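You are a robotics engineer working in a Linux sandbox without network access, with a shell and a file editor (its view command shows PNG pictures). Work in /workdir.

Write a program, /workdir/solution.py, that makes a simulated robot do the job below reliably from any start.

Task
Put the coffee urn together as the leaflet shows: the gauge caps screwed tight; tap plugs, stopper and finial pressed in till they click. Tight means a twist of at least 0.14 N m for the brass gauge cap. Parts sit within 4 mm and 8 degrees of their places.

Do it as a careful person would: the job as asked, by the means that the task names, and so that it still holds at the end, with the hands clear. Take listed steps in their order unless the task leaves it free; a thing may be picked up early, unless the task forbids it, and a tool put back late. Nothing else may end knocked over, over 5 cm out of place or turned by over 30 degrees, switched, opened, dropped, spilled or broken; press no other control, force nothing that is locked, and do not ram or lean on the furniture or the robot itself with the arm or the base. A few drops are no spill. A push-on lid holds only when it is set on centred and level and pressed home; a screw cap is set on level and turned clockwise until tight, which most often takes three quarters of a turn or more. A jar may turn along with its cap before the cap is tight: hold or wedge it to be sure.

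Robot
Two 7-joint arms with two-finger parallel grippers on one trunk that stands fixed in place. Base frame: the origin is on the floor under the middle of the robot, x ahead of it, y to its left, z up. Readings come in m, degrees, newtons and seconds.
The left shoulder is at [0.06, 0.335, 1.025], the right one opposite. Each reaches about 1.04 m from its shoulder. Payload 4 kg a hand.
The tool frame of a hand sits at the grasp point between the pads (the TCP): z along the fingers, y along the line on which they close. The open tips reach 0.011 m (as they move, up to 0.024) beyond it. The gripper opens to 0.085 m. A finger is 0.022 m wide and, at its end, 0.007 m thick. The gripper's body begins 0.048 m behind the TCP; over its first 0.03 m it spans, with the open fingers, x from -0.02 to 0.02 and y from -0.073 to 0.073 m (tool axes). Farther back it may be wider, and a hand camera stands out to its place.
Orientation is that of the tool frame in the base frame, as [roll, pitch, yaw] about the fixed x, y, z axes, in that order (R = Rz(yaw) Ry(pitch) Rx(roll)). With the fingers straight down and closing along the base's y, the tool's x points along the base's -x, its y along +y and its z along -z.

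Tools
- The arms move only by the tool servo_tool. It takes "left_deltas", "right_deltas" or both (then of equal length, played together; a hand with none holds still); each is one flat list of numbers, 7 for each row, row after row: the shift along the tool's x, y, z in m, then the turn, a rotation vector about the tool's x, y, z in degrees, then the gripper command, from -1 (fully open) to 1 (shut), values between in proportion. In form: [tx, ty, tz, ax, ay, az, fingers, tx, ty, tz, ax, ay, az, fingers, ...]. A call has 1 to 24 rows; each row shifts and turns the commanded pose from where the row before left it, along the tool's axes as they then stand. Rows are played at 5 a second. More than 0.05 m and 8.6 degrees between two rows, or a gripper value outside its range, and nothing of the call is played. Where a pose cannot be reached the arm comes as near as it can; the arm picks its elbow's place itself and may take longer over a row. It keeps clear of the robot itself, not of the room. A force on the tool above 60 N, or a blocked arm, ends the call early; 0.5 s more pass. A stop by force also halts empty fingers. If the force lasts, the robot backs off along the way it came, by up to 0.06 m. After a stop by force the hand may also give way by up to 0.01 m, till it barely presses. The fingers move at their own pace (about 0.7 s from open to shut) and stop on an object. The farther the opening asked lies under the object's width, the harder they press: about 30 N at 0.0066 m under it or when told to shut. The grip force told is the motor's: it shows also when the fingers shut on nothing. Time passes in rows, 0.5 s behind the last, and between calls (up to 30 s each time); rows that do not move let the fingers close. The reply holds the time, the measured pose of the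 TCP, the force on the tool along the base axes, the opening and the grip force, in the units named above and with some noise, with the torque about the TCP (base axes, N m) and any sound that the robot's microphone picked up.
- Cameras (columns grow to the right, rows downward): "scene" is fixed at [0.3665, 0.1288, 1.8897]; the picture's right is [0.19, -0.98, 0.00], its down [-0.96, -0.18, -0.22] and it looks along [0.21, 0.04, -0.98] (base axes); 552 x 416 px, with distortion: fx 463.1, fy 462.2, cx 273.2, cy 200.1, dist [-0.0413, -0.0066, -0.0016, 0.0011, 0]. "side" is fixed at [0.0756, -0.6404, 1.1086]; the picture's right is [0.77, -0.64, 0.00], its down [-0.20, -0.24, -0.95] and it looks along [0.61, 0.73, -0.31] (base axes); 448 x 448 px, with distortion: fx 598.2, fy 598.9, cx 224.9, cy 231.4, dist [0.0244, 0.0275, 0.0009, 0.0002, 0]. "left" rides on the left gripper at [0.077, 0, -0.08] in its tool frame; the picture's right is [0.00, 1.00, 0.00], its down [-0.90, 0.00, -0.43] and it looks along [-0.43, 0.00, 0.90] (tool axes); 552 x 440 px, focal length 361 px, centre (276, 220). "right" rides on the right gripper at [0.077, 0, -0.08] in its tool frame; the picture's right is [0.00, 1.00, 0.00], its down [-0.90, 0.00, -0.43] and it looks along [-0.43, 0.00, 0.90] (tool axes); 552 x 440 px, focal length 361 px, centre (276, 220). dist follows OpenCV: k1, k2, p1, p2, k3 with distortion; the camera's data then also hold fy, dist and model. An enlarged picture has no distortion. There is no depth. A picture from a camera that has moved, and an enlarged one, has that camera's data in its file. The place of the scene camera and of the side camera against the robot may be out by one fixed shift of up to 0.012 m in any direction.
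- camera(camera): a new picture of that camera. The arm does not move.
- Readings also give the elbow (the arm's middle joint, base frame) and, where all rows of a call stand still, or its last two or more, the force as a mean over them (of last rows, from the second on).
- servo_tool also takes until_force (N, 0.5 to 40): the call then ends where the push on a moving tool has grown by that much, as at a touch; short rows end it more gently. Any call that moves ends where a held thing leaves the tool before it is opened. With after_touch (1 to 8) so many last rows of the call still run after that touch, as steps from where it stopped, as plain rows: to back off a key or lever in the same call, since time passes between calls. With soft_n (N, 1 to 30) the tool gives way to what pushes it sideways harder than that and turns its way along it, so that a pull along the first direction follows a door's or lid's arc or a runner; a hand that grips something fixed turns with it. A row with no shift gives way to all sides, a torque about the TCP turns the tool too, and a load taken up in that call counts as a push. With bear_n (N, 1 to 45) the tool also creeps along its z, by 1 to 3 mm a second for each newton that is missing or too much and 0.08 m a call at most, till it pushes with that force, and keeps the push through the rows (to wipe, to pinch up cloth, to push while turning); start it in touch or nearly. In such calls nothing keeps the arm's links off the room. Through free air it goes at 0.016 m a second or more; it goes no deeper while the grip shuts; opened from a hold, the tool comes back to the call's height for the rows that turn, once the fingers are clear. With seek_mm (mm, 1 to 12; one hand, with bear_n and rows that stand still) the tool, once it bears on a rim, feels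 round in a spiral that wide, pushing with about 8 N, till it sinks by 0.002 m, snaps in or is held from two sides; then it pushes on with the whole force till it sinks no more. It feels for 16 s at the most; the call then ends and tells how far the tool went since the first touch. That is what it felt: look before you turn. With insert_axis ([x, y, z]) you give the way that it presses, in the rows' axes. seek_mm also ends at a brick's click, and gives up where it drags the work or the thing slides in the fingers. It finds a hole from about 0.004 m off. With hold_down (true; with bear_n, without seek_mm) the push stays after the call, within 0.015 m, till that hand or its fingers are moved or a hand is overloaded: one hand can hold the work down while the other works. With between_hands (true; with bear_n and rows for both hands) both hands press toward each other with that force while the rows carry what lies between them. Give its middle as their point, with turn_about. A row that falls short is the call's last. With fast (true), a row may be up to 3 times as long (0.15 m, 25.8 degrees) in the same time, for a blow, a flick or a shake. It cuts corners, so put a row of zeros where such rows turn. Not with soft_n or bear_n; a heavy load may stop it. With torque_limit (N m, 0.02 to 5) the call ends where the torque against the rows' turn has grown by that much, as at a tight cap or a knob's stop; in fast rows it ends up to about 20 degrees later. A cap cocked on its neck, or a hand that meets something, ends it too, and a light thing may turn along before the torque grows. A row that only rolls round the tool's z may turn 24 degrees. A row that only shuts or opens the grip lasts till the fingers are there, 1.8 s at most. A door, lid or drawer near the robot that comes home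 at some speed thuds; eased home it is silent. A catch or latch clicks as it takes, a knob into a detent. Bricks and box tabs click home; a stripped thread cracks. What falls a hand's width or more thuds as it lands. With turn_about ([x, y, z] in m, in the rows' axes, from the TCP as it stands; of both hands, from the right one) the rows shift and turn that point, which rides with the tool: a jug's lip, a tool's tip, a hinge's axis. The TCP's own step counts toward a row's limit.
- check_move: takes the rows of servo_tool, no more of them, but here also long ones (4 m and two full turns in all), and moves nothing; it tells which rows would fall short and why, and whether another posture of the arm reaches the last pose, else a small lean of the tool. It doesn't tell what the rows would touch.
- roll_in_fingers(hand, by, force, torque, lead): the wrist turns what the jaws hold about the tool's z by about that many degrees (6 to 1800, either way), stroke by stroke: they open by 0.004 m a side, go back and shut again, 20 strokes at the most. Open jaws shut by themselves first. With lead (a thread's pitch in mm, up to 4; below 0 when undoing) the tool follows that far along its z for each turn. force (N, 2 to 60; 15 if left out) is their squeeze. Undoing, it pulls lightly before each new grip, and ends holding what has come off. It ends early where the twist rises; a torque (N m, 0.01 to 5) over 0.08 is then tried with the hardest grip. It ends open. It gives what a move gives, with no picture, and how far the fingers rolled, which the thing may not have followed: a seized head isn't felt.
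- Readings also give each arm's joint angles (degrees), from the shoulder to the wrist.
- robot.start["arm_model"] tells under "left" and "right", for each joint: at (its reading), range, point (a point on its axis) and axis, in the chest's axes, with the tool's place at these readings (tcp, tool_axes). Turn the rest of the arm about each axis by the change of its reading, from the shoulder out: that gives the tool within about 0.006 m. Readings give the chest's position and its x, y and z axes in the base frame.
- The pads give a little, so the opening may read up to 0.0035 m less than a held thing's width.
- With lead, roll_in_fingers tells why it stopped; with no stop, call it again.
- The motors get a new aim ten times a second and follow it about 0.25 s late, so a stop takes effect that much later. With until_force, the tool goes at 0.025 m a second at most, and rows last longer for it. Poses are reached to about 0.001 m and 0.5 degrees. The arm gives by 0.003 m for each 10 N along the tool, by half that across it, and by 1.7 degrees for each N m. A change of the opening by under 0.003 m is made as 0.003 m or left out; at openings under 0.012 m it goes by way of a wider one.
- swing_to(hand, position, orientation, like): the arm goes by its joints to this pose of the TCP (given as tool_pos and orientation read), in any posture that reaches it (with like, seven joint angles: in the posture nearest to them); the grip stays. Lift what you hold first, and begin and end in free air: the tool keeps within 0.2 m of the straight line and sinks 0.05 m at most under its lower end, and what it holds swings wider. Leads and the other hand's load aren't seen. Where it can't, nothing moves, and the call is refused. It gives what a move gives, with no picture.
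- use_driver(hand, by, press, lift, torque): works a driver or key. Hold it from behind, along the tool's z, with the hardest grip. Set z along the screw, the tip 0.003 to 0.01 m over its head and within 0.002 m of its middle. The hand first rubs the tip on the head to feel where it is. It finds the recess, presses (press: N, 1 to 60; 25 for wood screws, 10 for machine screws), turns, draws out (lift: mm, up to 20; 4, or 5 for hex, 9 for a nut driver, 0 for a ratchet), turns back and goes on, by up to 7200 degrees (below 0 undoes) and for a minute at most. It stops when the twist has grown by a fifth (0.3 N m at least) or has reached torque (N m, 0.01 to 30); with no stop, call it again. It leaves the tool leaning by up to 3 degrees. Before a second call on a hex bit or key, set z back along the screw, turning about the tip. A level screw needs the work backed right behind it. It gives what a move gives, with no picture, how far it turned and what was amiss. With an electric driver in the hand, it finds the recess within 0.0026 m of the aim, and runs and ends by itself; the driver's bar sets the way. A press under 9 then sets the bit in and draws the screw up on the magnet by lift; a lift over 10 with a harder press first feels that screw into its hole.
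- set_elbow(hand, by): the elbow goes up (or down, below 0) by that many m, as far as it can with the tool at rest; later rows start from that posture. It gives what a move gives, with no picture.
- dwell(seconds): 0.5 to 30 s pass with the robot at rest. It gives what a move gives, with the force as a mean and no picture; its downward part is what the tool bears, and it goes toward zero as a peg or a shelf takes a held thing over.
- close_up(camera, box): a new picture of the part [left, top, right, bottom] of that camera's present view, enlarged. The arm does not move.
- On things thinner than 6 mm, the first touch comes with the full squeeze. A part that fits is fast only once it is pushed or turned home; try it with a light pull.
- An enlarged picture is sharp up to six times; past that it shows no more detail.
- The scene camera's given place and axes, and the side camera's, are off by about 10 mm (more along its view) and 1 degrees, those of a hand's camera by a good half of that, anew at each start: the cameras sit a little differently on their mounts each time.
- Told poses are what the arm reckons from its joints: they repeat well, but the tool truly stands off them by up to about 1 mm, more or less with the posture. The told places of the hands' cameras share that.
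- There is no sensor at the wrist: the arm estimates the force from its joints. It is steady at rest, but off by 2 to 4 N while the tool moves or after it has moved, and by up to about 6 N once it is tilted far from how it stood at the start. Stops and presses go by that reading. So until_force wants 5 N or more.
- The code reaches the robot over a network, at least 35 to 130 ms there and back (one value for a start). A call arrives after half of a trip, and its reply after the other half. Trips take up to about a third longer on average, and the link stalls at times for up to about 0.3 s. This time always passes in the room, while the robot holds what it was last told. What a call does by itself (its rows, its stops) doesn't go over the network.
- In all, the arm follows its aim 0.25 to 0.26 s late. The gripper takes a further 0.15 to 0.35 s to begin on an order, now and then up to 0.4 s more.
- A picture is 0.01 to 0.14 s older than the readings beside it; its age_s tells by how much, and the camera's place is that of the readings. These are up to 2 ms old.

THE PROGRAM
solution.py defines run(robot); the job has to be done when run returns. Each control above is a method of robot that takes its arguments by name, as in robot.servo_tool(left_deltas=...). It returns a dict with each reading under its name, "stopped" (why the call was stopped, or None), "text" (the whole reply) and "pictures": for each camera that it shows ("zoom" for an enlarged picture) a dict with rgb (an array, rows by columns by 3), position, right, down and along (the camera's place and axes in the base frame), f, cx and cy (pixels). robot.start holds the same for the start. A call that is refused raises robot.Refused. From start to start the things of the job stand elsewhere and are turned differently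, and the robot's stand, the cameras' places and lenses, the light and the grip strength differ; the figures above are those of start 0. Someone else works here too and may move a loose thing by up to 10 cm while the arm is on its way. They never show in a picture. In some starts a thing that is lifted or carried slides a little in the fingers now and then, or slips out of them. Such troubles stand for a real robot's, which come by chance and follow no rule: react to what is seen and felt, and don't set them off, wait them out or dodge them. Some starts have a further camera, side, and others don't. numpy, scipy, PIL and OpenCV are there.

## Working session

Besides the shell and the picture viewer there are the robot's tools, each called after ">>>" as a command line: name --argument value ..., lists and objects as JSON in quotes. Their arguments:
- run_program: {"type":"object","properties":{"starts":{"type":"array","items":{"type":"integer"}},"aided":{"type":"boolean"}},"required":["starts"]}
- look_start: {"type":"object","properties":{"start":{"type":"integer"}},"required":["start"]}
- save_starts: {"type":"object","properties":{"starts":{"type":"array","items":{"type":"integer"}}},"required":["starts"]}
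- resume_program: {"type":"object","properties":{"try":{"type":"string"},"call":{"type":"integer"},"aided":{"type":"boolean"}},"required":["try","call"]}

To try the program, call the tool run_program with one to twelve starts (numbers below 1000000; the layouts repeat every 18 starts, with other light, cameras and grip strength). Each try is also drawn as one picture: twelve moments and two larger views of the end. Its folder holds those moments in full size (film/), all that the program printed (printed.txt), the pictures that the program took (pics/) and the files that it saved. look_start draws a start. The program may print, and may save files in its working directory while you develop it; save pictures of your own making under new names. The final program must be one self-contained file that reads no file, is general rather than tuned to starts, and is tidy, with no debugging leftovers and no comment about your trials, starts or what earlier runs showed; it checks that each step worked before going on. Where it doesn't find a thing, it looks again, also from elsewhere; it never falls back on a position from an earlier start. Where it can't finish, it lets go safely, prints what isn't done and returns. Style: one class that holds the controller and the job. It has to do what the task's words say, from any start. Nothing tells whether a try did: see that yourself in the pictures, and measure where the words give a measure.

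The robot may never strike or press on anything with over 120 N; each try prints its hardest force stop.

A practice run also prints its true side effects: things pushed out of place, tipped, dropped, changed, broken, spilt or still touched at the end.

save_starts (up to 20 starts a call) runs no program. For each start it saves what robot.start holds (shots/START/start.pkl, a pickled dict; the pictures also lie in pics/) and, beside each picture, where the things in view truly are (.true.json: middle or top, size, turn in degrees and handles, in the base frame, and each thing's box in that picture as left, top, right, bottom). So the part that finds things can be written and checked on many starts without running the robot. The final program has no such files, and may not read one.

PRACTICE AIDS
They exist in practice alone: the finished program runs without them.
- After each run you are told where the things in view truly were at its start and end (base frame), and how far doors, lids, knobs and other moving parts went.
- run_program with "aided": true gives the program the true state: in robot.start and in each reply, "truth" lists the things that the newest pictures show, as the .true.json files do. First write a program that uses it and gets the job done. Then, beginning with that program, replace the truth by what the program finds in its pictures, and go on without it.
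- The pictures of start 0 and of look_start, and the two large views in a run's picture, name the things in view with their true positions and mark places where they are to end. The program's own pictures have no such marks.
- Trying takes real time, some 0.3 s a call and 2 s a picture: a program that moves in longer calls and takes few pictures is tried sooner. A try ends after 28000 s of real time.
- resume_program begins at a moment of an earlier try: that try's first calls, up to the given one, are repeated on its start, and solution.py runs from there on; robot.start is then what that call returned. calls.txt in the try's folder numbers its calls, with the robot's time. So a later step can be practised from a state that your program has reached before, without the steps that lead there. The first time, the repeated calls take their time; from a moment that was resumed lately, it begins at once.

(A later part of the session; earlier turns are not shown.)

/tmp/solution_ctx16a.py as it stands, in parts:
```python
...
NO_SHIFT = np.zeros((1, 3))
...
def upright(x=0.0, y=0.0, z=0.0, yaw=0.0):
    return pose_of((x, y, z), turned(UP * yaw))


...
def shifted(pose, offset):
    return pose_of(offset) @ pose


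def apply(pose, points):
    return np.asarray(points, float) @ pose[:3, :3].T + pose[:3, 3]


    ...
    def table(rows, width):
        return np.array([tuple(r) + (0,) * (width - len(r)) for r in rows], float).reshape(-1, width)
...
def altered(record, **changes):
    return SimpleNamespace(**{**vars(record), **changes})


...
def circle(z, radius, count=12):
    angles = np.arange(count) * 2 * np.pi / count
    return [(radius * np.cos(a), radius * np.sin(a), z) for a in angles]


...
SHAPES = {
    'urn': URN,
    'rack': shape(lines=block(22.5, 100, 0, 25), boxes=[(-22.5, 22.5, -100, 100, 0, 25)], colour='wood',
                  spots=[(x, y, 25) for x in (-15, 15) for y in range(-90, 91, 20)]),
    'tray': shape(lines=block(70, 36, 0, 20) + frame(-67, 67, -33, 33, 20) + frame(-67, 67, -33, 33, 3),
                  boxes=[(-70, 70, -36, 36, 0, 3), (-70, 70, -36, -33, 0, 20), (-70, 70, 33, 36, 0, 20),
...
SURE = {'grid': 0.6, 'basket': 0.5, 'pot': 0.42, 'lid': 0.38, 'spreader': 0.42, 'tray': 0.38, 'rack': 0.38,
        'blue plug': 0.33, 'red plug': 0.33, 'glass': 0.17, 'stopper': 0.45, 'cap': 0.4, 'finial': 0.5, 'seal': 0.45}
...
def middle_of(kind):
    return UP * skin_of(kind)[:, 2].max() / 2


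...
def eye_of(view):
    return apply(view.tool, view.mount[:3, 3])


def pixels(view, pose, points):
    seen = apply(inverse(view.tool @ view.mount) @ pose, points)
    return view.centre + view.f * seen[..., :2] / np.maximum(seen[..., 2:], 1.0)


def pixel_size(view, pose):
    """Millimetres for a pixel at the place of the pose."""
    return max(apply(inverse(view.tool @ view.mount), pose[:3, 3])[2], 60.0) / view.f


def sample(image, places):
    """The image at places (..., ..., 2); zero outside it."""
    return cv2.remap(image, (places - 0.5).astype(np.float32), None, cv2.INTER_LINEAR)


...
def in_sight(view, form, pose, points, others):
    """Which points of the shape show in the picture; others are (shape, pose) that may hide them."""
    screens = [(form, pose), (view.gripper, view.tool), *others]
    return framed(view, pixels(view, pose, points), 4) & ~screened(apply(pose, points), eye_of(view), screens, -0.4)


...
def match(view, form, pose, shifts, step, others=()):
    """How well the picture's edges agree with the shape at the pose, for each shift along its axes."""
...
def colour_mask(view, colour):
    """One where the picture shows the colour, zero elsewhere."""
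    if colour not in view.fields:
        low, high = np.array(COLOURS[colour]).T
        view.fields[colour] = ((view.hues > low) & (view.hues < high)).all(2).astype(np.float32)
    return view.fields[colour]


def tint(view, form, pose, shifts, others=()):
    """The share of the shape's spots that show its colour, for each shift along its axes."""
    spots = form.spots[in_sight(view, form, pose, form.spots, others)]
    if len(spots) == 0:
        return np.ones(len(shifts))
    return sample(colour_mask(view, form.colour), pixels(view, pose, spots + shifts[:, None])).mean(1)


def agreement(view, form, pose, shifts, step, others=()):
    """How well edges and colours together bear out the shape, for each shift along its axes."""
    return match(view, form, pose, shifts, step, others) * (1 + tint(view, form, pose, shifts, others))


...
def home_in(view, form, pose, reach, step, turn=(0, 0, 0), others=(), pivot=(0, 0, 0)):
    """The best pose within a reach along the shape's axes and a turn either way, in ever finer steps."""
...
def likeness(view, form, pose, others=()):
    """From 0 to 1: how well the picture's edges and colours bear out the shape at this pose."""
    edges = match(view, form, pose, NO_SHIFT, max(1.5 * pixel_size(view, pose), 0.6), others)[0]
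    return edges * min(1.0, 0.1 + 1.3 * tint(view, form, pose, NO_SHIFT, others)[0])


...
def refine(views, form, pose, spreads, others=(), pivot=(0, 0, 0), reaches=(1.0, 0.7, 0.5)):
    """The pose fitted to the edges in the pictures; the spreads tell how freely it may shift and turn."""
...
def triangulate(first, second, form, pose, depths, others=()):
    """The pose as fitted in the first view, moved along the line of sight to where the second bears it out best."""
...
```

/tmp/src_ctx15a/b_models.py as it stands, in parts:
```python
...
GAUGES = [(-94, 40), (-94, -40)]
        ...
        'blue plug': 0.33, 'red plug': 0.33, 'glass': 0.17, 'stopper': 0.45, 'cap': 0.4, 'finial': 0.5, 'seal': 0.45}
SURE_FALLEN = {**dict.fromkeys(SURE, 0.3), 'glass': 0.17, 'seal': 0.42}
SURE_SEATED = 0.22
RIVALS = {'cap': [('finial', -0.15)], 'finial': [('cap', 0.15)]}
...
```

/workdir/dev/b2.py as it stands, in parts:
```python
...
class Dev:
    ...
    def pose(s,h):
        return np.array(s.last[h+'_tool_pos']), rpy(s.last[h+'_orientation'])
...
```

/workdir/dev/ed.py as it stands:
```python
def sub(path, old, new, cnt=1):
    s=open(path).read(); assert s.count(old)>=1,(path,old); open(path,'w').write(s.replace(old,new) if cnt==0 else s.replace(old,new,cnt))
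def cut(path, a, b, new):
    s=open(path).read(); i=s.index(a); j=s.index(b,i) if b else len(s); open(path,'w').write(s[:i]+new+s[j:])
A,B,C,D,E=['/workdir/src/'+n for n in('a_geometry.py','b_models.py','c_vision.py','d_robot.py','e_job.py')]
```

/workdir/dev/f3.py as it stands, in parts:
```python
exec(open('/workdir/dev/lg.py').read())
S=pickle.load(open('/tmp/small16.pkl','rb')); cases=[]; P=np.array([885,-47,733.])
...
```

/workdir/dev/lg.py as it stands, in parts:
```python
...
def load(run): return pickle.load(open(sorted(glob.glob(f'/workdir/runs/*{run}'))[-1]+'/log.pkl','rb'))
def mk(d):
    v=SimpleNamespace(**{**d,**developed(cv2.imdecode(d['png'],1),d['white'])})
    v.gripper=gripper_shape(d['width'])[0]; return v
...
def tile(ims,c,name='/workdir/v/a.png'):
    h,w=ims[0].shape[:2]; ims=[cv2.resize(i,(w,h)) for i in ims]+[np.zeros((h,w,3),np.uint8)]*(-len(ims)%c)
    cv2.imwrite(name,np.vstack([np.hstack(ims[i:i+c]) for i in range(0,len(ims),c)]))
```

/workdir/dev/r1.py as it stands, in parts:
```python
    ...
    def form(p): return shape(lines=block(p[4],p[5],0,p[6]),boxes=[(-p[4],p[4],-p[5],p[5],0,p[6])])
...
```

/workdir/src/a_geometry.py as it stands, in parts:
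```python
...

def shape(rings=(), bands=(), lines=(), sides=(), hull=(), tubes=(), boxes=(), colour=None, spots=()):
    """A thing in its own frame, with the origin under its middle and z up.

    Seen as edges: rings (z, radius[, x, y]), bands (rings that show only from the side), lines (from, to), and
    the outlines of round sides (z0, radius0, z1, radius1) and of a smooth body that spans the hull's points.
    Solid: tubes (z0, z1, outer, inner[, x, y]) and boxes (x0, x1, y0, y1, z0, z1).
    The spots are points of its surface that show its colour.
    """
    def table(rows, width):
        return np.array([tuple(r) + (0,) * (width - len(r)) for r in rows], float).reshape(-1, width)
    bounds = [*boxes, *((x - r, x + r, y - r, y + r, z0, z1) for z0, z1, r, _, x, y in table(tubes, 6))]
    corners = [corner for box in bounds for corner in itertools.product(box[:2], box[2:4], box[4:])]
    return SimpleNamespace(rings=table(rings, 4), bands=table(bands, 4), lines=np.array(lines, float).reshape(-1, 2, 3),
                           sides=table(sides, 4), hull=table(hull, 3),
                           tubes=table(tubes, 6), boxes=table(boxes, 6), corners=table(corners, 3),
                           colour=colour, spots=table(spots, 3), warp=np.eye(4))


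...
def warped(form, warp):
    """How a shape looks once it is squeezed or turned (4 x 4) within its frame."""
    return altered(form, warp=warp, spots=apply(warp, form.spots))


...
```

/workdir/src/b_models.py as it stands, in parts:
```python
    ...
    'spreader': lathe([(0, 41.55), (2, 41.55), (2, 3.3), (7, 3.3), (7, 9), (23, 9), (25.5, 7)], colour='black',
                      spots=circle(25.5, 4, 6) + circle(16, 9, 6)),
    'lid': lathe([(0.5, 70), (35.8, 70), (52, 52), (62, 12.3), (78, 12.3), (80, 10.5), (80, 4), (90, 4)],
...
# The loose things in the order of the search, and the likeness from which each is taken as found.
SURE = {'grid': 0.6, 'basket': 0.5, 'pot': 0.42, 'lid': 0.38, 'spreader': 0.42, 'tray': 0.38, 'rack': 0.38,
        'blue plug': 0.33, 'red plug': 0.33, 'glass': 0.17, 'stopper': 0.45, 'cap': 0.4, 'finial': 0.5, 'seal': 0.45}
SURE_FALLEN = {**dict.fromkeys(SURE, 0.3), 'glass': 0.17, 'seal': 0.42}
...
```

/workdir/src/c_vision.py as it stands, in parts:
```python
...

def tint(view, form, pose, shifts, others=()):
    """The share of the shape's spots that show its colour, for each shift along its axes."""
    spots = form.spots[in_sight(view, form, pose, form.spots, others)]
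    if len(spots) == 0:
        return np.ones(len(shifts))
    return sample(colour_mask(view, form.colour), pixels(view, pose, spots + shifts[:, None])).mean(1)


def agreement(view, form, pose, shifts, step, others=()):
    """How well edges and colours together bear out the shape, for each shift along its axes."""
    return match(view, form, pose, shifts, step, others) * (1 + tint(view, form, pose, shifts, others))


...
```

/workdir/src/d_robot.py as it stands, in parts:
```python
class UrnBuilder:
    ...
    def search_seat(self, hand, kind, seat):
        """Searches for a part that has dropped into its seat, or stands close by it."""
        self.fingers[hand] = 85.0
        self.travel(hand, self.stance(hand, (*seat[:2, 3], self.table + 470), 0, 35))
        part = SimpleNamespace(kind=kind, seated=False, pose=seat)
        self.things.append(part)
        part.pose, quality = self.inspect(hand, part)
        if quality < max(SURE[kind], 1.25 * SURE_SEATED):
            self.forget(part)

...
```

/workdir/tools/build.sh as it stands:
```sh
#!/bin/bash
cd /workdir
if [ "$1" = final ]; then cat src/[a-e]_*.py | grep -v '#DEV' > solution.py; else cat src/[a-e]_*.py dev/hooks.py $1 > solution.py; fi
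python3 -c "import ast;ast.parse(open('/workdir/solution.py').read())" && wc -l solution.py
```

```bash
cd /workdir; cat > /tmp/s1.py <<'E'
exec(open('/workdir/dev/lg.py').read())
ims=[]
for k,idx in (('zoom',[0,2,5,9,14,60]),('near',[0,1,3,8,14,60]),('seated',[0,3,6,8,12,70])):
    L=sorted(pickle.load(open(f'/tmp/spr_{k}.pkl','rb')),key=lambda d:d['q'])
    for i in idx:
        d=L[i]; v=mk(d); c=pixels(v,d['pose'],np.zeros((1,3)))[0]; r=int(55/pixel_size(v,d['pose']))
        im=cv2.getRectSubPix(np.ascontiguousarray(v.rgb[...,::-1]),(2*r,2*r),tuple(map(float,c))); im=cv2.resize(im,(260,260),interpolation=cv2.INTER_AREA)
        cv2.putText(im,f"{k} {d['run'][-3:]} {d['q']:.2f}",(2,14),0,.5,(0,0,255)); ims.append(im)
tile(ims,6)
E
python3 /tmp/s1.py
```

```text
(no output)
```

View /workdir/v/a.png

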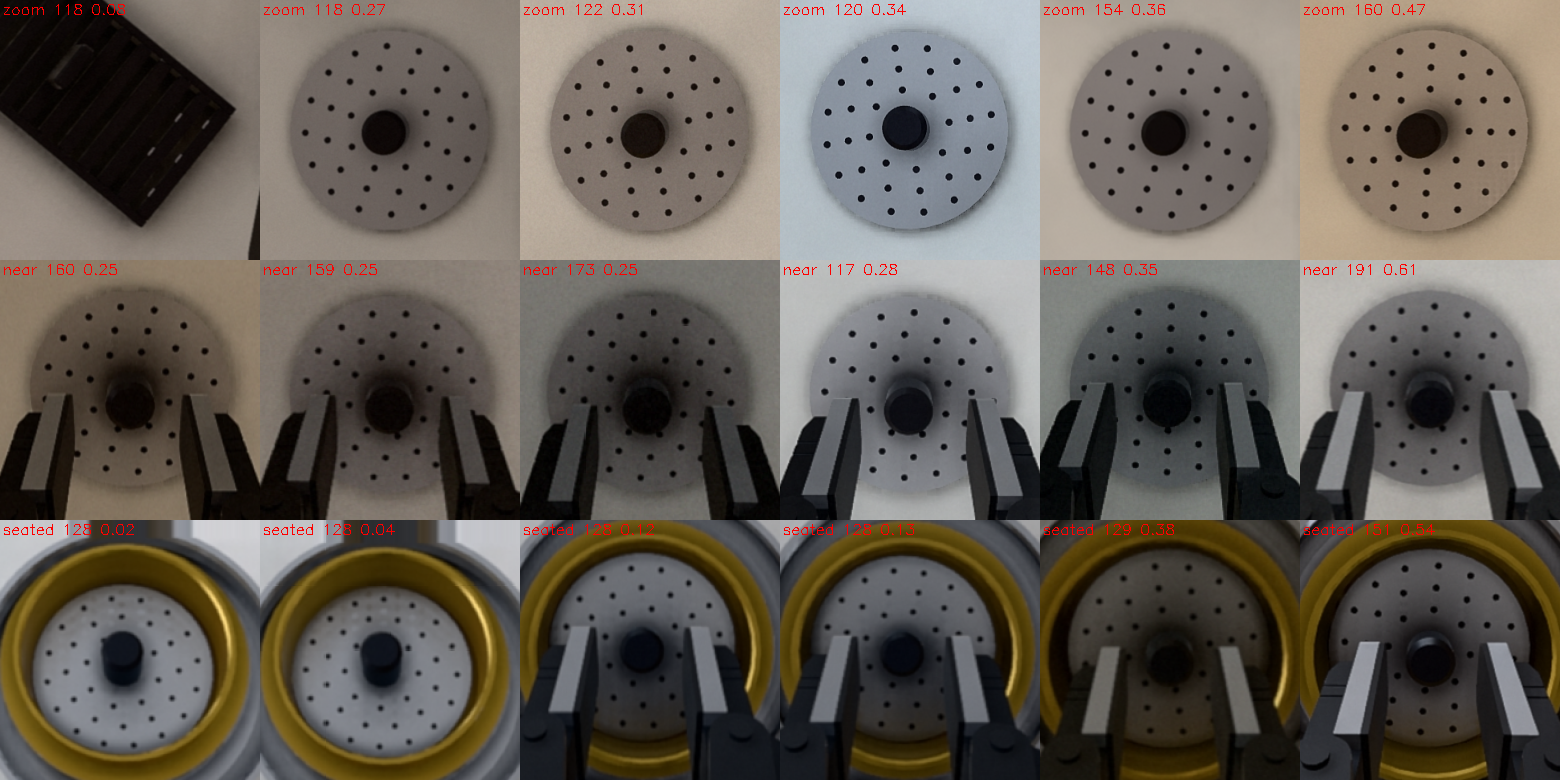

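```bash
cd /workdir; cat > /tmp/s2.py <<'E'
exec(open('/workdir/dev/lg.py').read())
F=SHAPES['spreader']; disc=np.array(circle(2,22,12)+circle(2,31,16))
def others(d): return [(SHAPES[t.kind],t.pose) for t in d['things'] if t.kind!='spreader']
def settle(v,pose,reach,o):
    p=home_in(v,F,pose,(reach,reach,0),max(reach/5,.8),(0,0,0),o,middle_of('spreader'))
    return refine([v],F,p,[2,2,.4,0,0,0],o,middle_of('spreader'))
def feats(v,p,o):
    t=min(1,.1+1.3*tint(v,F,p,NO_SHIFT,o)[0])
    r=[match(v,F,p,NO_SHIFT,max(1.5*pixel_size(v,p),s),o)[0]*t for s in (.6,1,1.5,2,3)]
    return r+[tint(v,altered(F,spots=disc),p,NO_SHIFT,o)[0],tint(v,altered(F,spots=disc,colour='grey'),p,NO_SHIFT,o)[0]]
np.set_printoptions(precision=2)
def rep(n,R):
    R=np.array(R); print(n,len(R))
    for q in (0,5,25,50,90,100): print('   ',q,np.percentile(R,q,axis=0))
for k in ('zoom','near','seated'):
    L=[d for d in pickle.load(open(f'/tmp/spr_{k}.pkl','rb')) if d['q']>(.2 if k!='seated' else 0)]; R=[];N=[]
    for i,d in enumerate(L):
        v=mk(d); o=others(d); R.append(feats(v,d['pose'],o))
        if k=='near': N.append(feats(v,settle(v,shifted(d['pose'],11*np.array([np.cos(i),np.sin(i),0])),5,o),o))
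    rep(k,R)
    if N: rep('moved 11',N)
R=[]
for d in pickle.load(open('/tmp/spr_empty.pkl','rb'))[::2]:
    v=mk(d); o=others(d); u=[t for t in d['things'] if t.kind=='urn'][0]
    R.append(np.max([feats(v,settle(v,u.pose@upright(z=z),4,o),o) for z in (203,208,213)],0))
rep('empty',R)
E
timeout 560 python3 /tmp/s2.py
```

```text
zoom 120
    0 [0.29 0.28 0.29 0.3  0.31 0.   0.  ]
    5 [0.35 0.32 0.32 0.36 0.41 0.   1.  ]
    25 [0.43 0.39 0.39 0.41 0.47 0.   1.  ]
    50 [0.47 0.44 0.44 0.47 0.51 0.   1.  ]
    90 [0.57 0.54 0.55 0.56 0.57 0.   1.  ]
    100 [0.62 0.59 0.59 0.59 0.62 1.   1.  ]
near 83
    0 [0.25 0.23 0.23 0.26 0.34 0.   0.96]
    5 [0.25 0.25 0.3  0.34 0.4  0.   1.  ]
    25 [0.42 0.39 0.41 0.43 0.49 0.   1.  ]
    50 [0.53 0.5  0.49 0.51 0.55 0.   1.  ]
    90 [0.65 0.61 0.6  0.6  0.61 0.04 1.  ]
    100 [0.73 0.69 0.67 0.67 0.66 0.28 1.  ]
moved 11 83
    0 [0.1  0.1  0.11 0.14 0.18 0.   0.86]
    5 [0.12 0.12 0.15 0.18 0.23 0.   0.95]
    25 [0.15 0.14 0.18 0.22 0.28 0.   1.  ]
    50 [0.17 0.17 0.22 0.27 0.33 0.03 1.  ]
    90 [0.25 0.25 0.31 0.37 0.44 0.15 1.  ]
    100 [0.33 0.33 0.37 0.43 0.52 0.24 1.  ]
seated 148
    0 [-0.01 -0.01 -0.   -0.02 -0.02  0.    0.88]
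    5 [0.3  0.29 0.31 0.31 0.36 0.43 1.  ]
    25 [0.5  0.47 0.44 0.44 0.46 1.   1.  ]
    50 [0.55 0.51 0.48 0.47 0.5  1.   1.  ]
    90 [0.71 0.69 0.68 0.67 0.67 1.   1.  ]
    100 [0.78 0.75 0.74 0.72 0.69 1.   1.  ]
empty 69
    0 [0.16 0.16 0.19 0.18 0.18 1.   1.  ]
    5 [0.2  0.19 0.21 0.21 0.21 1.   1.  ]
    25 [0.25 0.24 0.26 0.26 0.24 1.   1.  ]
    50 [0.27 0.26 0.29 0.29 0.27 1.   1.  ]
    90 [0.36 0.35 0.37 0.36 0.35 1.   1.  ]
    100 [0.42 0.41 0.42 0.42 0.38 1.   1.  ]
```

```bash
cd /workdir; cat > /tmp/s3.py <<'E'
exec(open('/tmp/s2.py').read().split("def feats")[0])
disc=np.array(circle(8,24,8)+circle(8,32,12))
np.set_printoptions(precision=2)
def rep(n,R):
    R=np.array(R); print(n,len(R),*[f'{q}:{np.percentile(R,q,axis=0)}' for q in (0,5,25,50,90,100)])
def feats(v,p,o): return [likeness(v,F,p,o),tint(v,altered(F,spots=disc),p,NO_SHIFT,o)[0],tint(v,altered(F,spots=disc,colour='grey'),p,NO_SHIFT,o)[0]]
for k in ('zoom','near','seated','held','far'):
    L=[d for d in pickle.load(open(f'/tmp/spr_{k}.pkl','rb')) if d['q']>.2]
    rep(k,[feats(mk(d),d['pose'],others(d)) for d in L[::1+(k=='far')]])
R=[]
for d in pickle.load(open('/tmp/spr_empty.pkl','rb')):
    v=mk(d); o=others(d); u=[t for t in d['things'] if t.kind=='urn'][0]
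    R.append(feats(v,u.pose@upright(z=205),o))
rep('empty',R)
F=SHAPES['lid']; R=[]
for d in pickle.load(open('/tmp/spr_seated.pkl','rb'))[::2]:
    v=mk(d); o=[(SHAPES[t.kind],t.pose) for t in d['things'] if t.kind!='lid']; u=[t for t in d['things'] if t.kind=='urn'][0]
    R.append(max(likeness(v,F,settle(v,u.pose@upright(z=z),4,o),o) for z in (190,200)))
rep('phantom lid',R)
E
timeout 560 python3 /tmp/s3.py
```

```text
zoom 120 0:[0.29 0.   0.07] 5:[0.35 0.   0.95] 25:[0.43 0.   1.  ] 50:[0.47 0.01 1.  ] 90:[0.57 0.05 1.  ] 100:[0.62 1.   1.  ]
near 83 0:[0.25 0.   0.85] 5:[0.25 0.01 0.91] 25:[0.42 0.05 0.96] 50:[0.53 0.07 1.  ] 90:[0.65 0.14 1.  ] 100:[0.73 0.32 1.  ]
seated 137 0:[0.2  0.   0.63] 5:[0.45 0.   0.74] 25:[0.5  0.   0.87] 50:[0.57 0.04 0.99] 90:[0.71 0.13 1.  ] 100:[0.78 0.19 1.  ]
held 259 0:[0.   0.   0.04] 5:[0.48 0.   0.89] 25:[0.64 0.   1.  ] 50:[0.71 0.03 1.  ] 90:[0.77 0.17 1.  ] 100:[0.86 1.   1.  ]
far 269 0:[0.2  0.   0.75] 5:[0.38 0.   1.  ] 25:[0.53 0.   1.  ] 50:[0.63 0.   1.  ] 90:[0.76 0.   1.  ] 100:[0.94 1.   1.  ]
empty 138 0:[-0.08  0.39  0.  ] 5:[-0.02  0.5   0.  ] 25:[0.01 0.65 0.  ] 50:[0.02 0.74 0.  ] 90:[0.07 0.83 0.  ] 100:[0.12 0.91 0.14]
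phantom lid 74 0:0.08880242039358813 5:0.1263892013878802 25:0.14958782787782088 50:0.1693176625196786 90:0.20947653279361253 100:0.32143191051245273
```

```bash
cd /workdir; cat > /tmp/s4.py <<'E'
import glob,re,collections,numpy as np
exec(open('/workdir/dev/lg.py').read())
np.set_printoptions(precision=2)
C=collections.defaultdict(list);B=collections.defaultdict(list);S=collections.defaultdict(list);G=collections.defaultdict(list);FP=collections.defaultdict(list)
for f in sorted(glob.glob('/workdir/runs/0[5-8]*/out.txt')):
    if int(f.split('/')[-2][:3])<55: continue
    kind=None
    for l in open(f):
        l=l.strip()
        m=re.match(r'confirm (.*?) \[(.*?)\] (\S+) (\S+) \((.*?)\)(.*)',l)
        if m: C[m[1]].append((float(m[3]),float(m[4])))
        m=re.match(r'pick (.*?) (left|right) ',l)
        if m: kind=m[1]
        m=re.match(r'before \[(.*?)\] (\S+)',l)
        if m: B[kind].append(float(m[2]))
        m=re.match(r'seated (.*?) \[(.*?)\] (\S+) (\S+)?',l)
        if m:
            try: S[m[1]].append((float(m[3])+float(m[4]))/2)
            except: S[m[1]].append(float(m[3]))
P=(1,5,10,25,50)
for k in SURE:
    c=np.array(C[k]); print(f'{k:10} SURE {SURE[k]:.2f} confirm n={len(c)} pass={np.mean(c[:,1]>SURE[k]):.2f}',np.percentile(c[:,1],P),'| before bar %.2f'%(.6*SURE[k]),np.percentile(B[k],P) if B[k] else '','| seated',np.percentile(S[k],P) if S[k] else '')
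E
python3 /tmp/s4.py
```

```text
grid       SURE 0.60 confirm n=121 pass=0.96 [0.26 0.72 0.75 0.77 0.8 ] | before bar 0.36 [0.54 0.6  0.64 0.7  0.8 ] | seated [0.07 0.08 0.09 0.13 0.15]
basket     SURE 0.50 confirm n=142 pass=0.81 [0.12 0.14 0.2  0.65 0.68] | before bar 0.30 [0.72 0.74 0.75 0.76 0.78] | seated [0.72 0.73 0.73 0.74 0.76]
pot        SURE 0.42 confirm n=144 pass=0.83 [0.15 0.23 0.33 0.51 0.54] | before bar 0.25 [0.59 0.6  0.61 0.62 0.64] | seated [0.12 0.31 0.61 0.63 0.65]
lid        SURE 0.38 confirm n=128 pass=0.93 [0.23 0.26 0.44 0.54 0.58] | before bar 0.23 [0.29 0.48 0.49 0.51 0.54] | seated [0.43 0.61 0.63 0.65 0.68]
spreader   SURE 0.42 confirm n=182 pass=0.65 [0.13 0.21 0.34 0.4  0.46] | before bar 0.25 [0.25 0.25 0.28 0.45 0.56] | seated [0.08 0.1  0.49 0.57 0.6 ]
tray       SURE 0.38 confirm n=148 pass=0.84 [0.12 0.19 0.33 0.44 0.51] | before bar 0.23 [0.   0.   0.25 0.58 0.69] | seated [0.09 0.19 0.3  0.7  0.73]
rack       SURE 0.38 confirm n=117 pass=1.00 [0.55 0.57 0.58 0.63 0.66] | before bar 0.23  | seated 
blue plug  SURE 0.33 confirm n=116 pass=1.00 [0.46 0.56 0.58 0.59 0.61] | before bar 0.20 [0.58 0.6  0.6  0.61 0.64] | seated [0.59 0.61 0.62 0.64 0.67]
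red plug   SURE 0.33 confirm n=121 pass=0.95 [0.32 0.34 0.36 0.46 0.55] | before bar 0.20 [0.43 0.46 0.49 0.54 0.57] | seated [0.58 0.6  0.61 0.65 0.68]
glass      SURE 0.17 confirm n=231 pass=1.00 [0.34 0.37 0.4  0.43 0.47] | before bar 0.10 [0.14 0.25 0.45 0.53 0.62] | seated [0.33 0.35 0.38 0.41 0.44]
stopper    SURE 0.45 confirm n=161 pass=0.74 [0.05 0.07 0.1  0.41 0.59] | before bar 0.27 [0.   0.57 0.59 0.62 0.66] | seated [0.56 0.56 0.59 0.62 0.67]
cap        SURE 0.40 confirm n=251 pass=0.95 [0.18 0.42 0.53 0.56 0.58] | before bar 0.24 [0.   0.67 0.67 0.69 0.71] | seated [0.63 0.67 0.68 0.7  0.72]
finial     SURE 0.50 confirm n=119 pass=1.00 [0.58 0.61 0.62 0.65 0.69] | before bar 0.30 [0.73 0.74 0.74 0.76 0.79] | seated [0.67 0.69 0.69 0.72 0.73]
seal       SURE 0.45 confirm n=262 pass=0.88 [0.15 0.16 0.17 0.8  0.82] | before bar 0.27 [0.01 0.69 0.79 0.81 0.83] | seated [0.04 0.04 0.05 0.59 0.78]
```

```bash
cd /workdir; cat > /tmp/s5.py <<'E'
import glob,re,collections,numpy as np
exec(open('/workdir/dev/lg.py').read())
np.set_printoptions(precision=2)
T=collections.defaultdict(list);Fa=collections.defaultdict(list)
for f in sorted(glob.glob('/workdir/runs/0[5-8]*/out.txt')):
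    run=f.split('/')[-2]
    if int(run[:3])<55: continue
    C=collections.defaultdict(list)
    for l in open(f):
        m=re.match(r'confirm (.*?) \[(.*?)\] (\S+) (\S+) \((.*?)\)(.*)',l.strip())
        if m: C[m[1]].append((np.array(m[2].split(),float),float(m[3]),float(m[4])))
    for k,L in C.items():
        good=[p for p,r,q in L if q>SURE[k]]
        for p,r,q in L:
            (T if any(np.linalg.norm(p-g)<9 for g in good) else Fa)[k].append((q,r,run[:3]+run[9:]))
for k in SURE:
    t=sorted(T[k]); f=sorted(Fa[k])[::-1]
    print(f'{k:9} {SURE[k]:.2f} true low',[(q,n) for q,r,n in t[:7]],'rough min %.2f'%min(r for q,r,n in t),'\n      false high',[(q,n) for q,r,n in f[:6]])
E
python3 /tmp/s5.py | tr -d "'"
```

```text
grid      0.60 true low [(0.6, 060153), (0.72, 061160), (0.72, 068171), (0.73, 058138), (0.73, 068178), (0.73, 058142), (0.74, 068174)] rough min 0.78 
      false high [(0.54, 056129), (0.4, 056129), (0.22, 056129), (0.19, 056129)]
basket    0.50 true low [(0.62, 066165), (0.63, 057129), (0.63, 068176), (0.63, 074198), (0.64, 056129), (0.64, 066170), (0.65, 080122)] rough min 0.68 
      false high [(0.45, 076200), (0.44, 056129), (0.43, 076200), (0.42, 076200), (0.39, 076200), (0.35, 076200)]
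pot       0.42 true low [(0.49, 056129), (0.5, 057129), (0.5, 083191), (0.5, 055127), (0.5, 068171), (0.5, 059145), (0.51, 072185)] rough min 0.47 
      false high [(0.4, 076200), (0.39, 056129), (0.37, 076200), (0.37, 076200), (0.36, 076200), (0.36, 076200)]
lid       0.38 true low [(0.26, 082134), (0.26, 085134), (0.26, 081134), (0.26, 057134), (0.26, 080134), (0.26, 079134), (0.37, 083183)] rough min 0.32 
      false high [(0.22, 057136), (0.15, 056129)]
spreader  0.42 true low [(0.34, 066165), (0.35, 084190), (0.35, 056131), (0.35, 085122), (0.35, 080122), (0.36, 084182), (0.36, 066167)] rough min 0.34 
      false high [(0.42, 085128), (0.42, 076200), (0.41, 076200), (0.36, 076200), (0.35, 076200), (0.34, 076200)]
tray      0.38 true low [(0.31, 056131), (0.34, 057129), (0.35, 068176), (0.35, 073185), (0.36, 083185), (0.36, 059147), (0.38, 055127)] rough min 0.41 
      false high [(0.34, 056129), (0.26, 056129), (0.24, 068176), (0.23, 059147), (0.22, 068176), (0.21, 056131)]
rack      0.38 true low [(0.51, 076200), (0.55, 082200), (0.56, 085200), (0.57, 074200), (0.57, 080200), (0.57, 079200), (0.57, 055125)] rough min 0.55 
      false high []
blue plug 0.33 true low [(0.45, 056129), (0.46, 059147), (0.47, 074195), (0.48, 066170), (0.53, 060149), (0.54, 068177), (0.56, 057129)] rough min 0.47 
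      false high []
red plug  0.33 true low [(0.32, 074200), (0.32, 066170), (0.33, 080159), (0.33, 082200), (0.33, 058138), (0.34, 080200), (0.34, 080122)] rough min 0.32 
      false high [(0.33, 068177)]
glass     0.17 true low [(0.27, 066170), (0.3, 068177), (0.34, 059146), (0.34, 059147), (0.34, 068172), (0.34, 057129), (0.35, 061155)] rough min 0.10 
      false high []
stopper   0.45 true low [(0.41, 076200), (0.5, 076200), (0.52, 085200), (0.53, 079200), (0.53, 080200), (0.54, 074192), (0.54, 068178)] rough min 0.61 
      false high [(0.41, 082132), (0.34, 085132), (0.31, 081122), (0.31, 081134), (0.23, 084190), (0.21, 060163)]
cap       0.40 true low [(0.24, 076200), (0.24, 076200), (0.4, 076200), (0.44, 074193), (0.47, 076200), (0.48, 076200), (0.49, 076200)] rough min 0.28 
      false high [(0.29, 058138), (0.27, 058138), (0.25, 068171), (0.25, 061160), (0.23, 076200), (0.2, 060150)]
finial    0.50 true low [(0.53, 076200), (0.58, 076200), (0.58, 058142), (0.58, 068178), (0.59, 061160), (0.61, 079134), (0.61, 059146)] rough min 0.40 
      false high []
seal      0.45 true low [(0.75, 058142), (0.77, 061155), (0.77, 068171), (0.78, 061155), (0.78, 081200), (0.78, 056129), (0.78, 060149)] rough min 0.31 
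      false high [(0.18, 084184), (0.17, 083187), (0.17, 083183), (0.17, 080200), (0.17, 080125), (0.17, 080134)]
```

```bash
cd /workdir; cat > /tmp/ed1.py <<'E'
exec(open('/workdir/dev/ed.py').read())
sub(A,"boxes=(), colour=None, spots=()):","boxes=(), colour=None, spots=(), bare=()):")
sub(A,"    The spots are points of its surface that show its colour.\n","    At the spots it shows its colour, and at the bare points grey steel.\n")
sub(A,"colour=colour, spots=table(spots, 3), warp=np.eye(4))","colour=colour, spots=table(spots, 3), bare=table(bare, 3), warp=np.eye(4))")
sub(A,"spots=apply(warp, form.spots))","spots=apply(warp, form.spots), bare=apply(warp, form.bare))")
sub(B,"spots=circle(25.5, 4, 6) + circle(16, 9, 6)),","spots=circle(25.5, 4, 6) + circle(16, 9, 6), bare=circle(8, 24, 8) + circle(8, 32)),")
sub(B,"'spreader': 0.42,","'spreader': 0.3,")
sub(B,"'blue plug': 0.33, 'red plug': 0.33,","'blue plug': 0.29, 'red plug': 0.29,")
cut(C,"def tint(","def agreement(",'''def tint(view, form, pose, shifts, others=()):
    """The share of the shape that shows the colours it should, for each shift along its axes."""
    share = np.ones(len(shifts))
    for colour, points in ((form.colour, form.spots), ('grey', form.bare)):
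        seen = points[in_sight(view, form, pose, points, others)] if len(points) else points
        if len(seen):
            share *= sample(colour_mask(view, colour), pixels(view, pose, seen + shifts[:, None])).mean(1)
    return share


''')
E
python3 /tmp/ed1.py; diff -r /tmp/src_ctx15a src
cat > /tmp/s6.py <<'E'
exec(open('/tmp/s2.py').read().split("def feats")[0])
import glob
np.set_printoptions(precision=2)
def rep(n,R):
    R=np.array(R); print(n,len(R),np.percentile(R,(0,2,5,25,50,90,100)))
for k in ('zoom','near','seated','held'):
    L=[d for d in pickle.load(open(f'/tmp/spr_{k}.pkl','rb')) if d['q']>.2]
    rep(k,[likeness(mk(d),F,d['pose'],others(d)) for d in L])
R=[]
for d in pickle.load(open('/tmp/spr_empty.pkl','rb'))[::2]:
    v=mk(d); o=others(d); u=[t for t in d['things'] if t.kind=='urn'][0]
    R.append(max(likeness(v,F,settle(v,u.pose@upright(z=z),4,o),o) for z in (203,208,213)))
rep('empty',R)
R={}
for f in sorted(glob.glob('/workdir/runs/08[34]*/log.pkl'))[:12]:
    for d in pickle.load(open(f,'rb')):
        if d['f']>400 and d['marks'] and d['marks'][0][0] in ('stopper','lid','grid','basket','pot') and d['marks'][0][2]>.4:
            k,p=d['marks'][0][:2]; v=mk(d); e=eye_of(v); top=apply(p,(0,0,{'lid':80,'stopper':28,'grid':10}.get(k,20)))
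            spot=e+(top-e)*(p[2,3]+25-e[2])/(top[2]-e[2]); R.setdefault(k,[]).append(likeness(v,F,settle(v,upright(*spot[:2],p[2,3]),9,[]),[]))
for k in R: rep('on '+k,R[k])
E
timeout 560 python3 /tmp/s6.py
```

```text
diff -r /tmp/src_ctx15a/a_geometry.py src/a_geometry.py
86c86
< def shape(rings=(), bands=(), lines=(), sides=(), hull=(), tubes=(), boxes=(), colour=None, spots=()):
---
> def shape(rings=(), bands=(), lines=(), sides=(), hull=(), tubes=(), boxes=(), colour=None, spots=(), bare=()):
92c92
<     The spots are points of its surface that show its colour.
---
>     At the spots it shows its colour, and at the bare points grey steel.
101c101
<                            colour=colour, spots=table(spots, 3), warp=np.eye(4))
---
>                            colour=colour, spots=table(spots, 3), bare=table(bare, 3), warp=np.eye(4))
110c110
<     return altered(form, warp=warp, spots=apply(warp, form.spots))
---
>     return altered(form, warp=warp, spots=apply(warp, form.spots), bare=apply(warp, form.bare))
diff -r /tmp/src_ctx15a/b_models.py src/b_models.py
90c90
<                       spots=circle(25.5, 4, 6) + circle(16, 9, 6)),
---
>                       spots=circle(25.5, 4, 6) + circle(16, 9, 6), bare=circle(8, 24, 8) + circle(8, 32)),
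180,181c180,181
< SURE = {'grid': 0.6, 'basket': 0.5, 'pot': 0.42, 'lid': 0.38, 'spreader': 0.42, 'tray': 0.38, 'rack': 0.38,
<         'blue plug': 0.33, 'red plug': 0.33, 'glass': 0.17, 'stopper': 0.45, 'cap': 0.4, 'finial': 0.5, 'seal': 0.45}
---
> SURE = {'grid': 0.6, 'basket': 0.5, 'pot': 0.42, 'lid': 0.38, 'spreader': 0.3, 'tray': 0.38, 'rack': 0.38,
>         'blue plug': 0.29, 'red plug': 0.29, 'glass': 0.17, 'stopper': 0.45, 'cap': 0.4, 'finial': 0.5, 'seal': 0.45}
diff -r /tmp/src_ctx15a/c_vision.py src/c_vision.py
96,100c96,102
<     """The share of the shape's spots that show its colour, for each shift along its axes."""
<     spots = form.spots[in_sight(view, form, pose, form.spots, others)]
<     if len(spots) == 0:
<         return np.ones(len(shifts))
<     return sample(colour_mask(view, form.colour), pixels(view, pose, spots + shifts[:, None])).mean(1)
---
>     """The share of the shape that shows the colours it should, for each shift along its axes."""
>     share = np.ones(len(shifts))
>     for colour, points in ((form.colour, form.spots), ('grey', form.bare)):
>         seen = points[in_sight(view, form, pose, points, others)] if len(points) else points
>         if len(seen):
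>             share *= sample(colour_mask(view, colour), pixels(view, pose, seen + shifts[:, None])).mean(1)
>     return share
zoom 120 [0.05 0.31 0.34 0.43 0.47 0.57 0.62]
near 83 [0.25 0.25 0.25 0.42 0.53 0.64 0.73]
seated 137 [0.2  0.42 0.44 0.5  0.56 0.71 0.78]
held 259 [0.   0.13 0.48 0.64 0.71 0.77 0.86]
empty 69 [0.02 0.02 0.02 0.02 0.03 0.04 0.07]
on grid 12 [0.02 0.02 0.02 0.03 0.07 0.12 0.13]
on basket 12 [0.02 0.02 0.02 0.02 0.03 0.03 0.03]
on pot 12 [0.01 0.01 0.01 0.01 0.02 0.02 0.02]
on lid 12 [0.07 0.07 0.07 0.08 0.08 0.1  0.11]
on stopper 12 [0.06 0.06 0.06 0.07 0.07 0.08 0.09]
```

```bash
cd /workdir; sed -i "s/'spreader': 0.3,/'spreader': 0.27,/" src/b_models.py; cat > /tmp/s7.py <<'E'
exec(open('/workdir/dev/lg.py').read())
import collections
np.set_printoptions(precision=2)
R=collections.defaultdict(list)
def test(kind,seat,a,b):
    F=SHAPES[kind]; u=[t for t in b['things'] if t.kind=='urn'][0]
    o=[(SHAPES[t.kind],t.pose) for t in b['things'] if t.kind!=kind]; v,w=mk(a),mk(b); v.mount=w.mount=b['mount']
    p=home_in(v,F,u.pose@seat,(4,4,0),.8,(0,0,0),o,middle_of(kind)); p=refine([v],F,p,[2,2,.4,0,0,0],o,middle_of(kind)); q=likeness(v,F,p,o)
    p2,s=triangulate(v,w,F,p,np.arange(-3,13),o); R[kind].append(((q+s)/2,q,s,p2[2,3]-(u.pose@seat)[2,3]))
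for f in sorted(glob.glob('/workdir/runs/07[2-6]*/log.pkl')+glob.glob('/workdir/runs/068*/log.pkl'))[:22]:
    L=pickle.load(open(f,'rb'))
    def pair(k):
        x=[d for d in L if d['marks'] and d['marks'][-1][0]==k and d['f']<400 and any(t.kind==k and t.seated for t in d['things']) and d['width']>8]
        return x[:2] if len(x)>1 else None
    for seen,kind,seat in (('stopper','pot',upright(z=90)),('pot','basket',upright(z=165)),('spreader','lid',upright(z=190)),('basket','spreader',upright(z=203)),('red plug','glass',upright(*GAUGES[1],103))):
        p=pair(seen)
        if p: test(kind,seat,*p)
    c=[d for d in L[:6] if d['hand']=='left' and d['f']<400]; late=[d for d in L[6:14] if d['hand']=='left']
    if late:
        m=dict(mount=late[0]['mount'],things=[t for t in late[0]['things'] if t.kind=='urn'])
        test('pot',upright(z=90),{**c[0],**m},{**c[2],**m}); test('glass',upright(*GAUGES[0],103),{**c[0],**m},{**c[2],**m})
for k,r in R.items():
    r=np.array(r); print(k,len(r),'bar',max(SURE[k],.275),np.percentile(r[:,0],(0,50,90,100)),r[r[:,0].argmax()])
E
timeout 560 python3 /tmp/s7.py
```

```text
pot 43 bar 0.42 [0.23 0.35 0.39 0.43] [ 0.43  0.31  0.55 -3.41]
basket 20 bar 0.5 [0.04 0.04 0.04 0.04] [0.04 0.05 0.03 0.  ]
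lid 20 bar 0.38 [0.11 0.19 0.22 0.23] [0.23 0.18 0.28 6.32]
spreader 20 bar 0.275 [0.01 0.02 0.03 0.06] [ 0.06  0.    0.12 -3.  ]
glass 43 bar 0.275 [0.   0.06 0.16 0.24] [0.24 0.37 0.11 2.01]
```

```bash
cd /workdir; for k in pot basket spreader lid; do grep -H "examined $k" runs/*/out.txt | sed 's/runs.//; s/.out.txt: *examined//' | cut -c1-130 | tail -14; done; grep -H "lies in" runs/*/out.txt | cut -c1-150
```

```text
068_start179 pot [754.1 194.6 832.5] 119.78 (0.21 0.04) False 
068_start179 pot [685.0 38.1 794.5] 111.66 (0.39 0.00) False 
068_start179 pot [680.2 -108.1 794.4] 72.47 (0.37 0.07) True 
068_start179 pot [692.7 -133.9 832.6] 72.48 (0.42 0.11) False 
068_start179 pot [546.4 58.4 779.4] 85.00 (0.24 0.11) True 
068_start179 pot [705.7 -73.5 806.5] 54.02 (0.22 0.09) True 
068_start179 pot [668.7 -168.5 807.5] 85.00 (0.46 0.11) True 
068_start179 pot [604.4 184.8 824.7] 111.38 (0.39 0.10) False 
068_start179 pot [682.1 511.1 798.9] 125.45 (0.17 0.23) False 
068_start179 pot [470.5 131.8 781.6] 87.91 (0.35 0.08) True 
068_start179 pot [683.3 462.8 779.4] 85.00 (0.09 0.10) False 
068_start179 pot [727.1 126.4 953.0] 114.01 (0.34 0.56) True 
069_start179 pot [714.3 110.0 883.8] 153.64 (0.35 0.23) False 
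069_start179 pot [626.5 433.0 780.1] 0.00 (0.53 0.58) True 
061_start155 basket [732.5 17.6 900.1] 150.64 (0.55 0.00) False 
061_start155 basket [731.4 -0.5 942.2] 148.74 (0.46 0.00) False 
061_start155 basket [649.2 198.8 894.7] 124.93 (0.55 0.01) True 
061_start155 basket [718.6 116.1 929.8] 160.69 (0.73 0.44) True 
061_start155 basket [704.2 113.4 878.8] 176.64 (0.00 0.45) False 
061_start155 basket [716.6 107.9 858.8] 19.10 (0.00 0.36) True 
061_start155 basket [718.6 106.5 872.0] 160.82 (0.00 0.29) True 
061_start155 basket [730.9 0.4 937.1] 149.03 (0.46 0.00) True 
061_start155 basket [726.8 120.7 860.0] 138.15 (0.00 0.06) False 
061_start155 basket [641.6 208.2 917.1] 140.14 (0.53 0.01) True 
061_start155 basket [718.9 116.0 929.8] 160.60 (0.72 0.47) True 
061_start155 basket [651.5 198.4 893.0] 139.57 (0.61 0.01) False 
061_start155 basket [650.6 21.2 896.9] 138.15 (0.59 0.00) False 
074_start199 basket [772.3 375.6 752.0] 2.12 (0.56 0.59) True 
055_start128 spreader [618.7 370.4 735.6] 0.00 (0.43 0.51) True 
055_start128 spreader [619.7 370.2 734.6] 3.04 (0.52 0.38) True 
055_start128 spreader [619.4 371.8 732.4] 0.00 (0.45 0.57) True 
055_start128 spreader [789.3 6.4 759.0] 35.76 (0.00 0.00) True 
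055_start128 spreader [896.2 330.1 761.1] 41.69 (0.19 0.06) True 
055_start128 spreader [906.6 659.1 749.5] 26.35 (0.20 0.10) True 
055_start128 spreader [716.1 114.1 934.9] 0.00 (0.77 0.78) True 
055_start128 spreader [716.4 114.9 933.9] 0.00 (0.80 0.75) True 
058_start140 spreader [633.1 269.0 733.0] 0.00 (0.55 0.51) True 
058_start142 spreader [550.7 472.4 732.5] 0.00 (0.45 0.51) True 
059_start147 spreader [553.6 450.2 734.5] 0.00 (0.43 0.52) True 
066_start167 spreader [582.4 405.6 733.1] 0.00 (0.62 0.37) True 
066_start169 spreader [601.7 362.6 732.1] 0.00 (0.59 0.48) True 
068_start178 spreader [597.8 360.8 732.9] 0.00 (0.51 0.34) True 
050_start117 lid [755.2 -251.2 764.6] 0.00 (0.58 0.55) True | true-est [-0.2 -0.8 0.4] tilt 0
050_start118 lid [914.9 -131.9 764.3] 0.00 (0.51 0.53) True | true-est [0.1 -0.1 0.7] tilt 0
058_start142 lid [885.8 -194.5 764.2] 0.00 (0.52 0.54) True 
runs/067_start165/out.txt:   ! lies in its seat 
```

```bash
cd /workdir; grep -H "examined pot" runs/*/out.txt | sed 's/runs.//; s/.out.txt: *examined//' | awk '{a=$7; b=$8; gsub(/[()]/,"",a); gsub(/[()]/,"",b); if (a+b>0.52) print}' | cut -c1-130; grep -l "pot has slipped" runs/*/printed.txt runs/*/out.txt | wc -l;  ls -d runs/*/ | wc -l
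```

```text
050_start117 pot [846.0 515.7 830.4] 117.72 (0.68 0.05) False | true-est [39.0 -335.7 -50.4] tilt 118
050_start117 pot [885.9 178.8 780.1] 0.00 (0.53 0.69) True | true-est [-0.9 1.2 -0.1] tilt 0
050_start118 pot [878.3 311.3 795.4] 116.78 (0.68 0.02) True | true-est [-71.3 149.7 -16.4] tilt 32
050_start118 pot [878.5 312.7 795.4] 116.90 (0.67 0.02) True | true-est [-71.5 148.3 -16.4] tilt 32
050_start118 pot [894.5 335.6 791.0] 103.44 (0.50 0.10) True | true-est [-87.5 125.4 -12.0] tilt 18
050_start118 pot [715.4 109.1 879.4] 153.10 (0.37 0.17) False | true-est [91.6 351.9 -100.4] tilt 68
050_start118 pot [877.6 303.9 798.6] 116.95 (0.69 0.03) True | true-est [-70.6 157.1 -19.6] tilt 32
050_start118 pot [888.4 358.5 810.4] 64.12 (0.36 0.20) False | true-est [-81.4 102.5 -31.4] tilt 21
050_start118 pot [609.3 43.0 803.6] 111.64 (0.43 0.40) False | true-est [197.7 418.0 -24.6] tilt 27
050_start118 pot [600.6 293.4 789.2] 99.90 (0.39 0.21) True | true-est [206.4 167.6 -10.2] tilt 15
050_start118 pot [482.9 150.2 824.1] 89.48 (0.51 0.09) False | true-est [324.1 310.8 -45.1] tilt 4
050_start118 pot [602.8 296.0 789.2] 99.89 (0.43 0.26) True | true-est [204.2 165.0 -10.2] tilt 15
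050_start118 pot [878.8 311.0 795.4] 116.70 (0.66 0.03) True | true-est [-71.8 150.0 -16.4] tilt 32
050_start118 pot [874.9 301.3 803.7] 116.78 (0.67 0.01) False | true-est [-67.9 159.7 -24.7] tilt 32
050_start118 pot [894.5 335.8 791.0] 103.44 (0.46 0.09) True | true-est [-87.5 125.2 -12.0] tilt 18
050_start118 pot [876.7 301.7 800.4] 116.92 (0.68 0.03) True | true-est [-69.7 159.3 -21.4] tilt 32
050_start118 pot [910.7 412.2 803.2] 46.12 (0.30 0.24) True | true-est [-103.7 48.8 -24.2] tilt 39
050_start118 pot [618.9 313.1 788.3] 98.34 (0.35 0.23) True | true-est [188.1 147.9 -9.3] tilt 13
050_start118 pot [806.2 462.0 779.0] 85.00 (0.49 0.50) True | true-est [0.8 -1.0 -0.0] tilt 0
068_start179 pot [488.7 97.2 782.0] 88.47 (0.07 0.62) True 
068_start179 pot [486.7 109.4 786.3] 88.93 (0.10 0.59) True 
068_start179 pot [727.2 127.9 955.6] 116.87 (0.40 0.38) True 
068_start179 pot [807.6 607.5 786.5] 76.64 (0.59 0.02) True 
068_start179 pot [808.1 518.3 786.5] 76.65 (0.56 0.02) True 
068_start179 pot [690.8 -137.2 826.2] 72.68 (0.43 0.10) False 
068_start179 pot [669.3 -167.6 810.5] 85.00 (0.47 0.10) False 
068_start179 pot [725.8 125.0 951.8] 115.06 (0.47 0.40) True 
068_start179 pot [807.3 602.6 786.4] 76.77 (0.58 0.02) True 
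068_start179 pot [808.0 518.2 786.5] 76.71 (0.58 0.02) True 
068_start179 pot [692.7 -133.9 832.6] 72.48 (0.42 0.11) False 
068_start179 pot [668.7 -168.5 807.5] 85.00 (0.46 0.11) True 
068_start179 pot [727.1 126.4 953.0] 114.01 (0.34 0.56) True 
069_start179 pot [714.3 110.0 883.8] 153.64 (0.35 0.23) False 
069_start179 pot [626.5 433.0 780.1] 0.00 (0.53 0.58) True 
11
256
```

```bash
cd /workdir; cat > /tmp/ed2.py <<'E'
exec(open('/workdir/dev/ed.py').read())
sub(B,"SURE_FALLEN = {**dict.fromkeys(SURE, 0.3), 'glass': 0.17, 'seal': 0.42}\n","SURE_FALLEN = {**dict.fromkeys(SURE, 0.3), 'glass': 0.17, 'seal': 0.42, 'pot': 0.43}\nSURE_DROPPED_IN = {**SURE, 'glass': 0.28, 'pot': 0.5}\n")
sub(D,"if quality < max(SURE[kind], 1.25 * SURE_SEATED):","if quality < SURE_DROPPED_IN[kind]:")
E
python3 /tmp/ed2.py; sed -n '/^# The loose things/,/^RIVALS/p' src/b_models.py; tools/build.sh final; python3 tools/lint.py; cp -r src /tmp/src_ctx16b
```

```text
# The loose things in the order of the search, and the likeness from which each is taken as found.
SURE = {'grid': 0.6, 'basket': 0.5, 'pot': 0.42, 'lid': 0.38, 'spreader': 0.27, 'tray': 0.38, 'rack': 0.38,
        'blue plug': 0.29, 'red plug': 0.29, 'glass': 0.17, 'stopper': 0.45, 'cap': 0.4, 'finial': 0.5, 'seal': 0.45}
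SURE_FALLEN = {**dict.fromkeys(SURE, 0.3), 'glass': 0.17, 'seal': 0.42, 'pot': 0.43}
SURE_DROPPED_IN = {**SURE, 'glass': 0.28, 'pot': 0.5}
SURE_SEATED = 0.22
RIVALS = {'cap': [('finial', -0.15)], 'finial': [('cap', 0.15)]}
1916 solution.py
no doc pose_of 5
unused def run
no doc residuals 5
unused def __init__
no doc __init__ 14
unused in prepare {'_attempt'}
unused in withdraw {'_attempt'}
```

```bash
cd /workdir; python3 - <<'E'
exec(open('/workdir/dev/ed.py').read())
sub(B,"SURE_FALLEN = {","# The same for a part that may lie in any way, for one that has dropped into its seat, and for one that was put there.\nSURE_FALLEN = {")
E
tools/build.sh final; awk 'length>120' solution.py | head -3; rm -rf /tmp/src_ctx16b; cp -r src /tmp/src_ctx16b; cp solution.py /tmp/solution_ctx16b.py
```

```text
1917 solution.py
```

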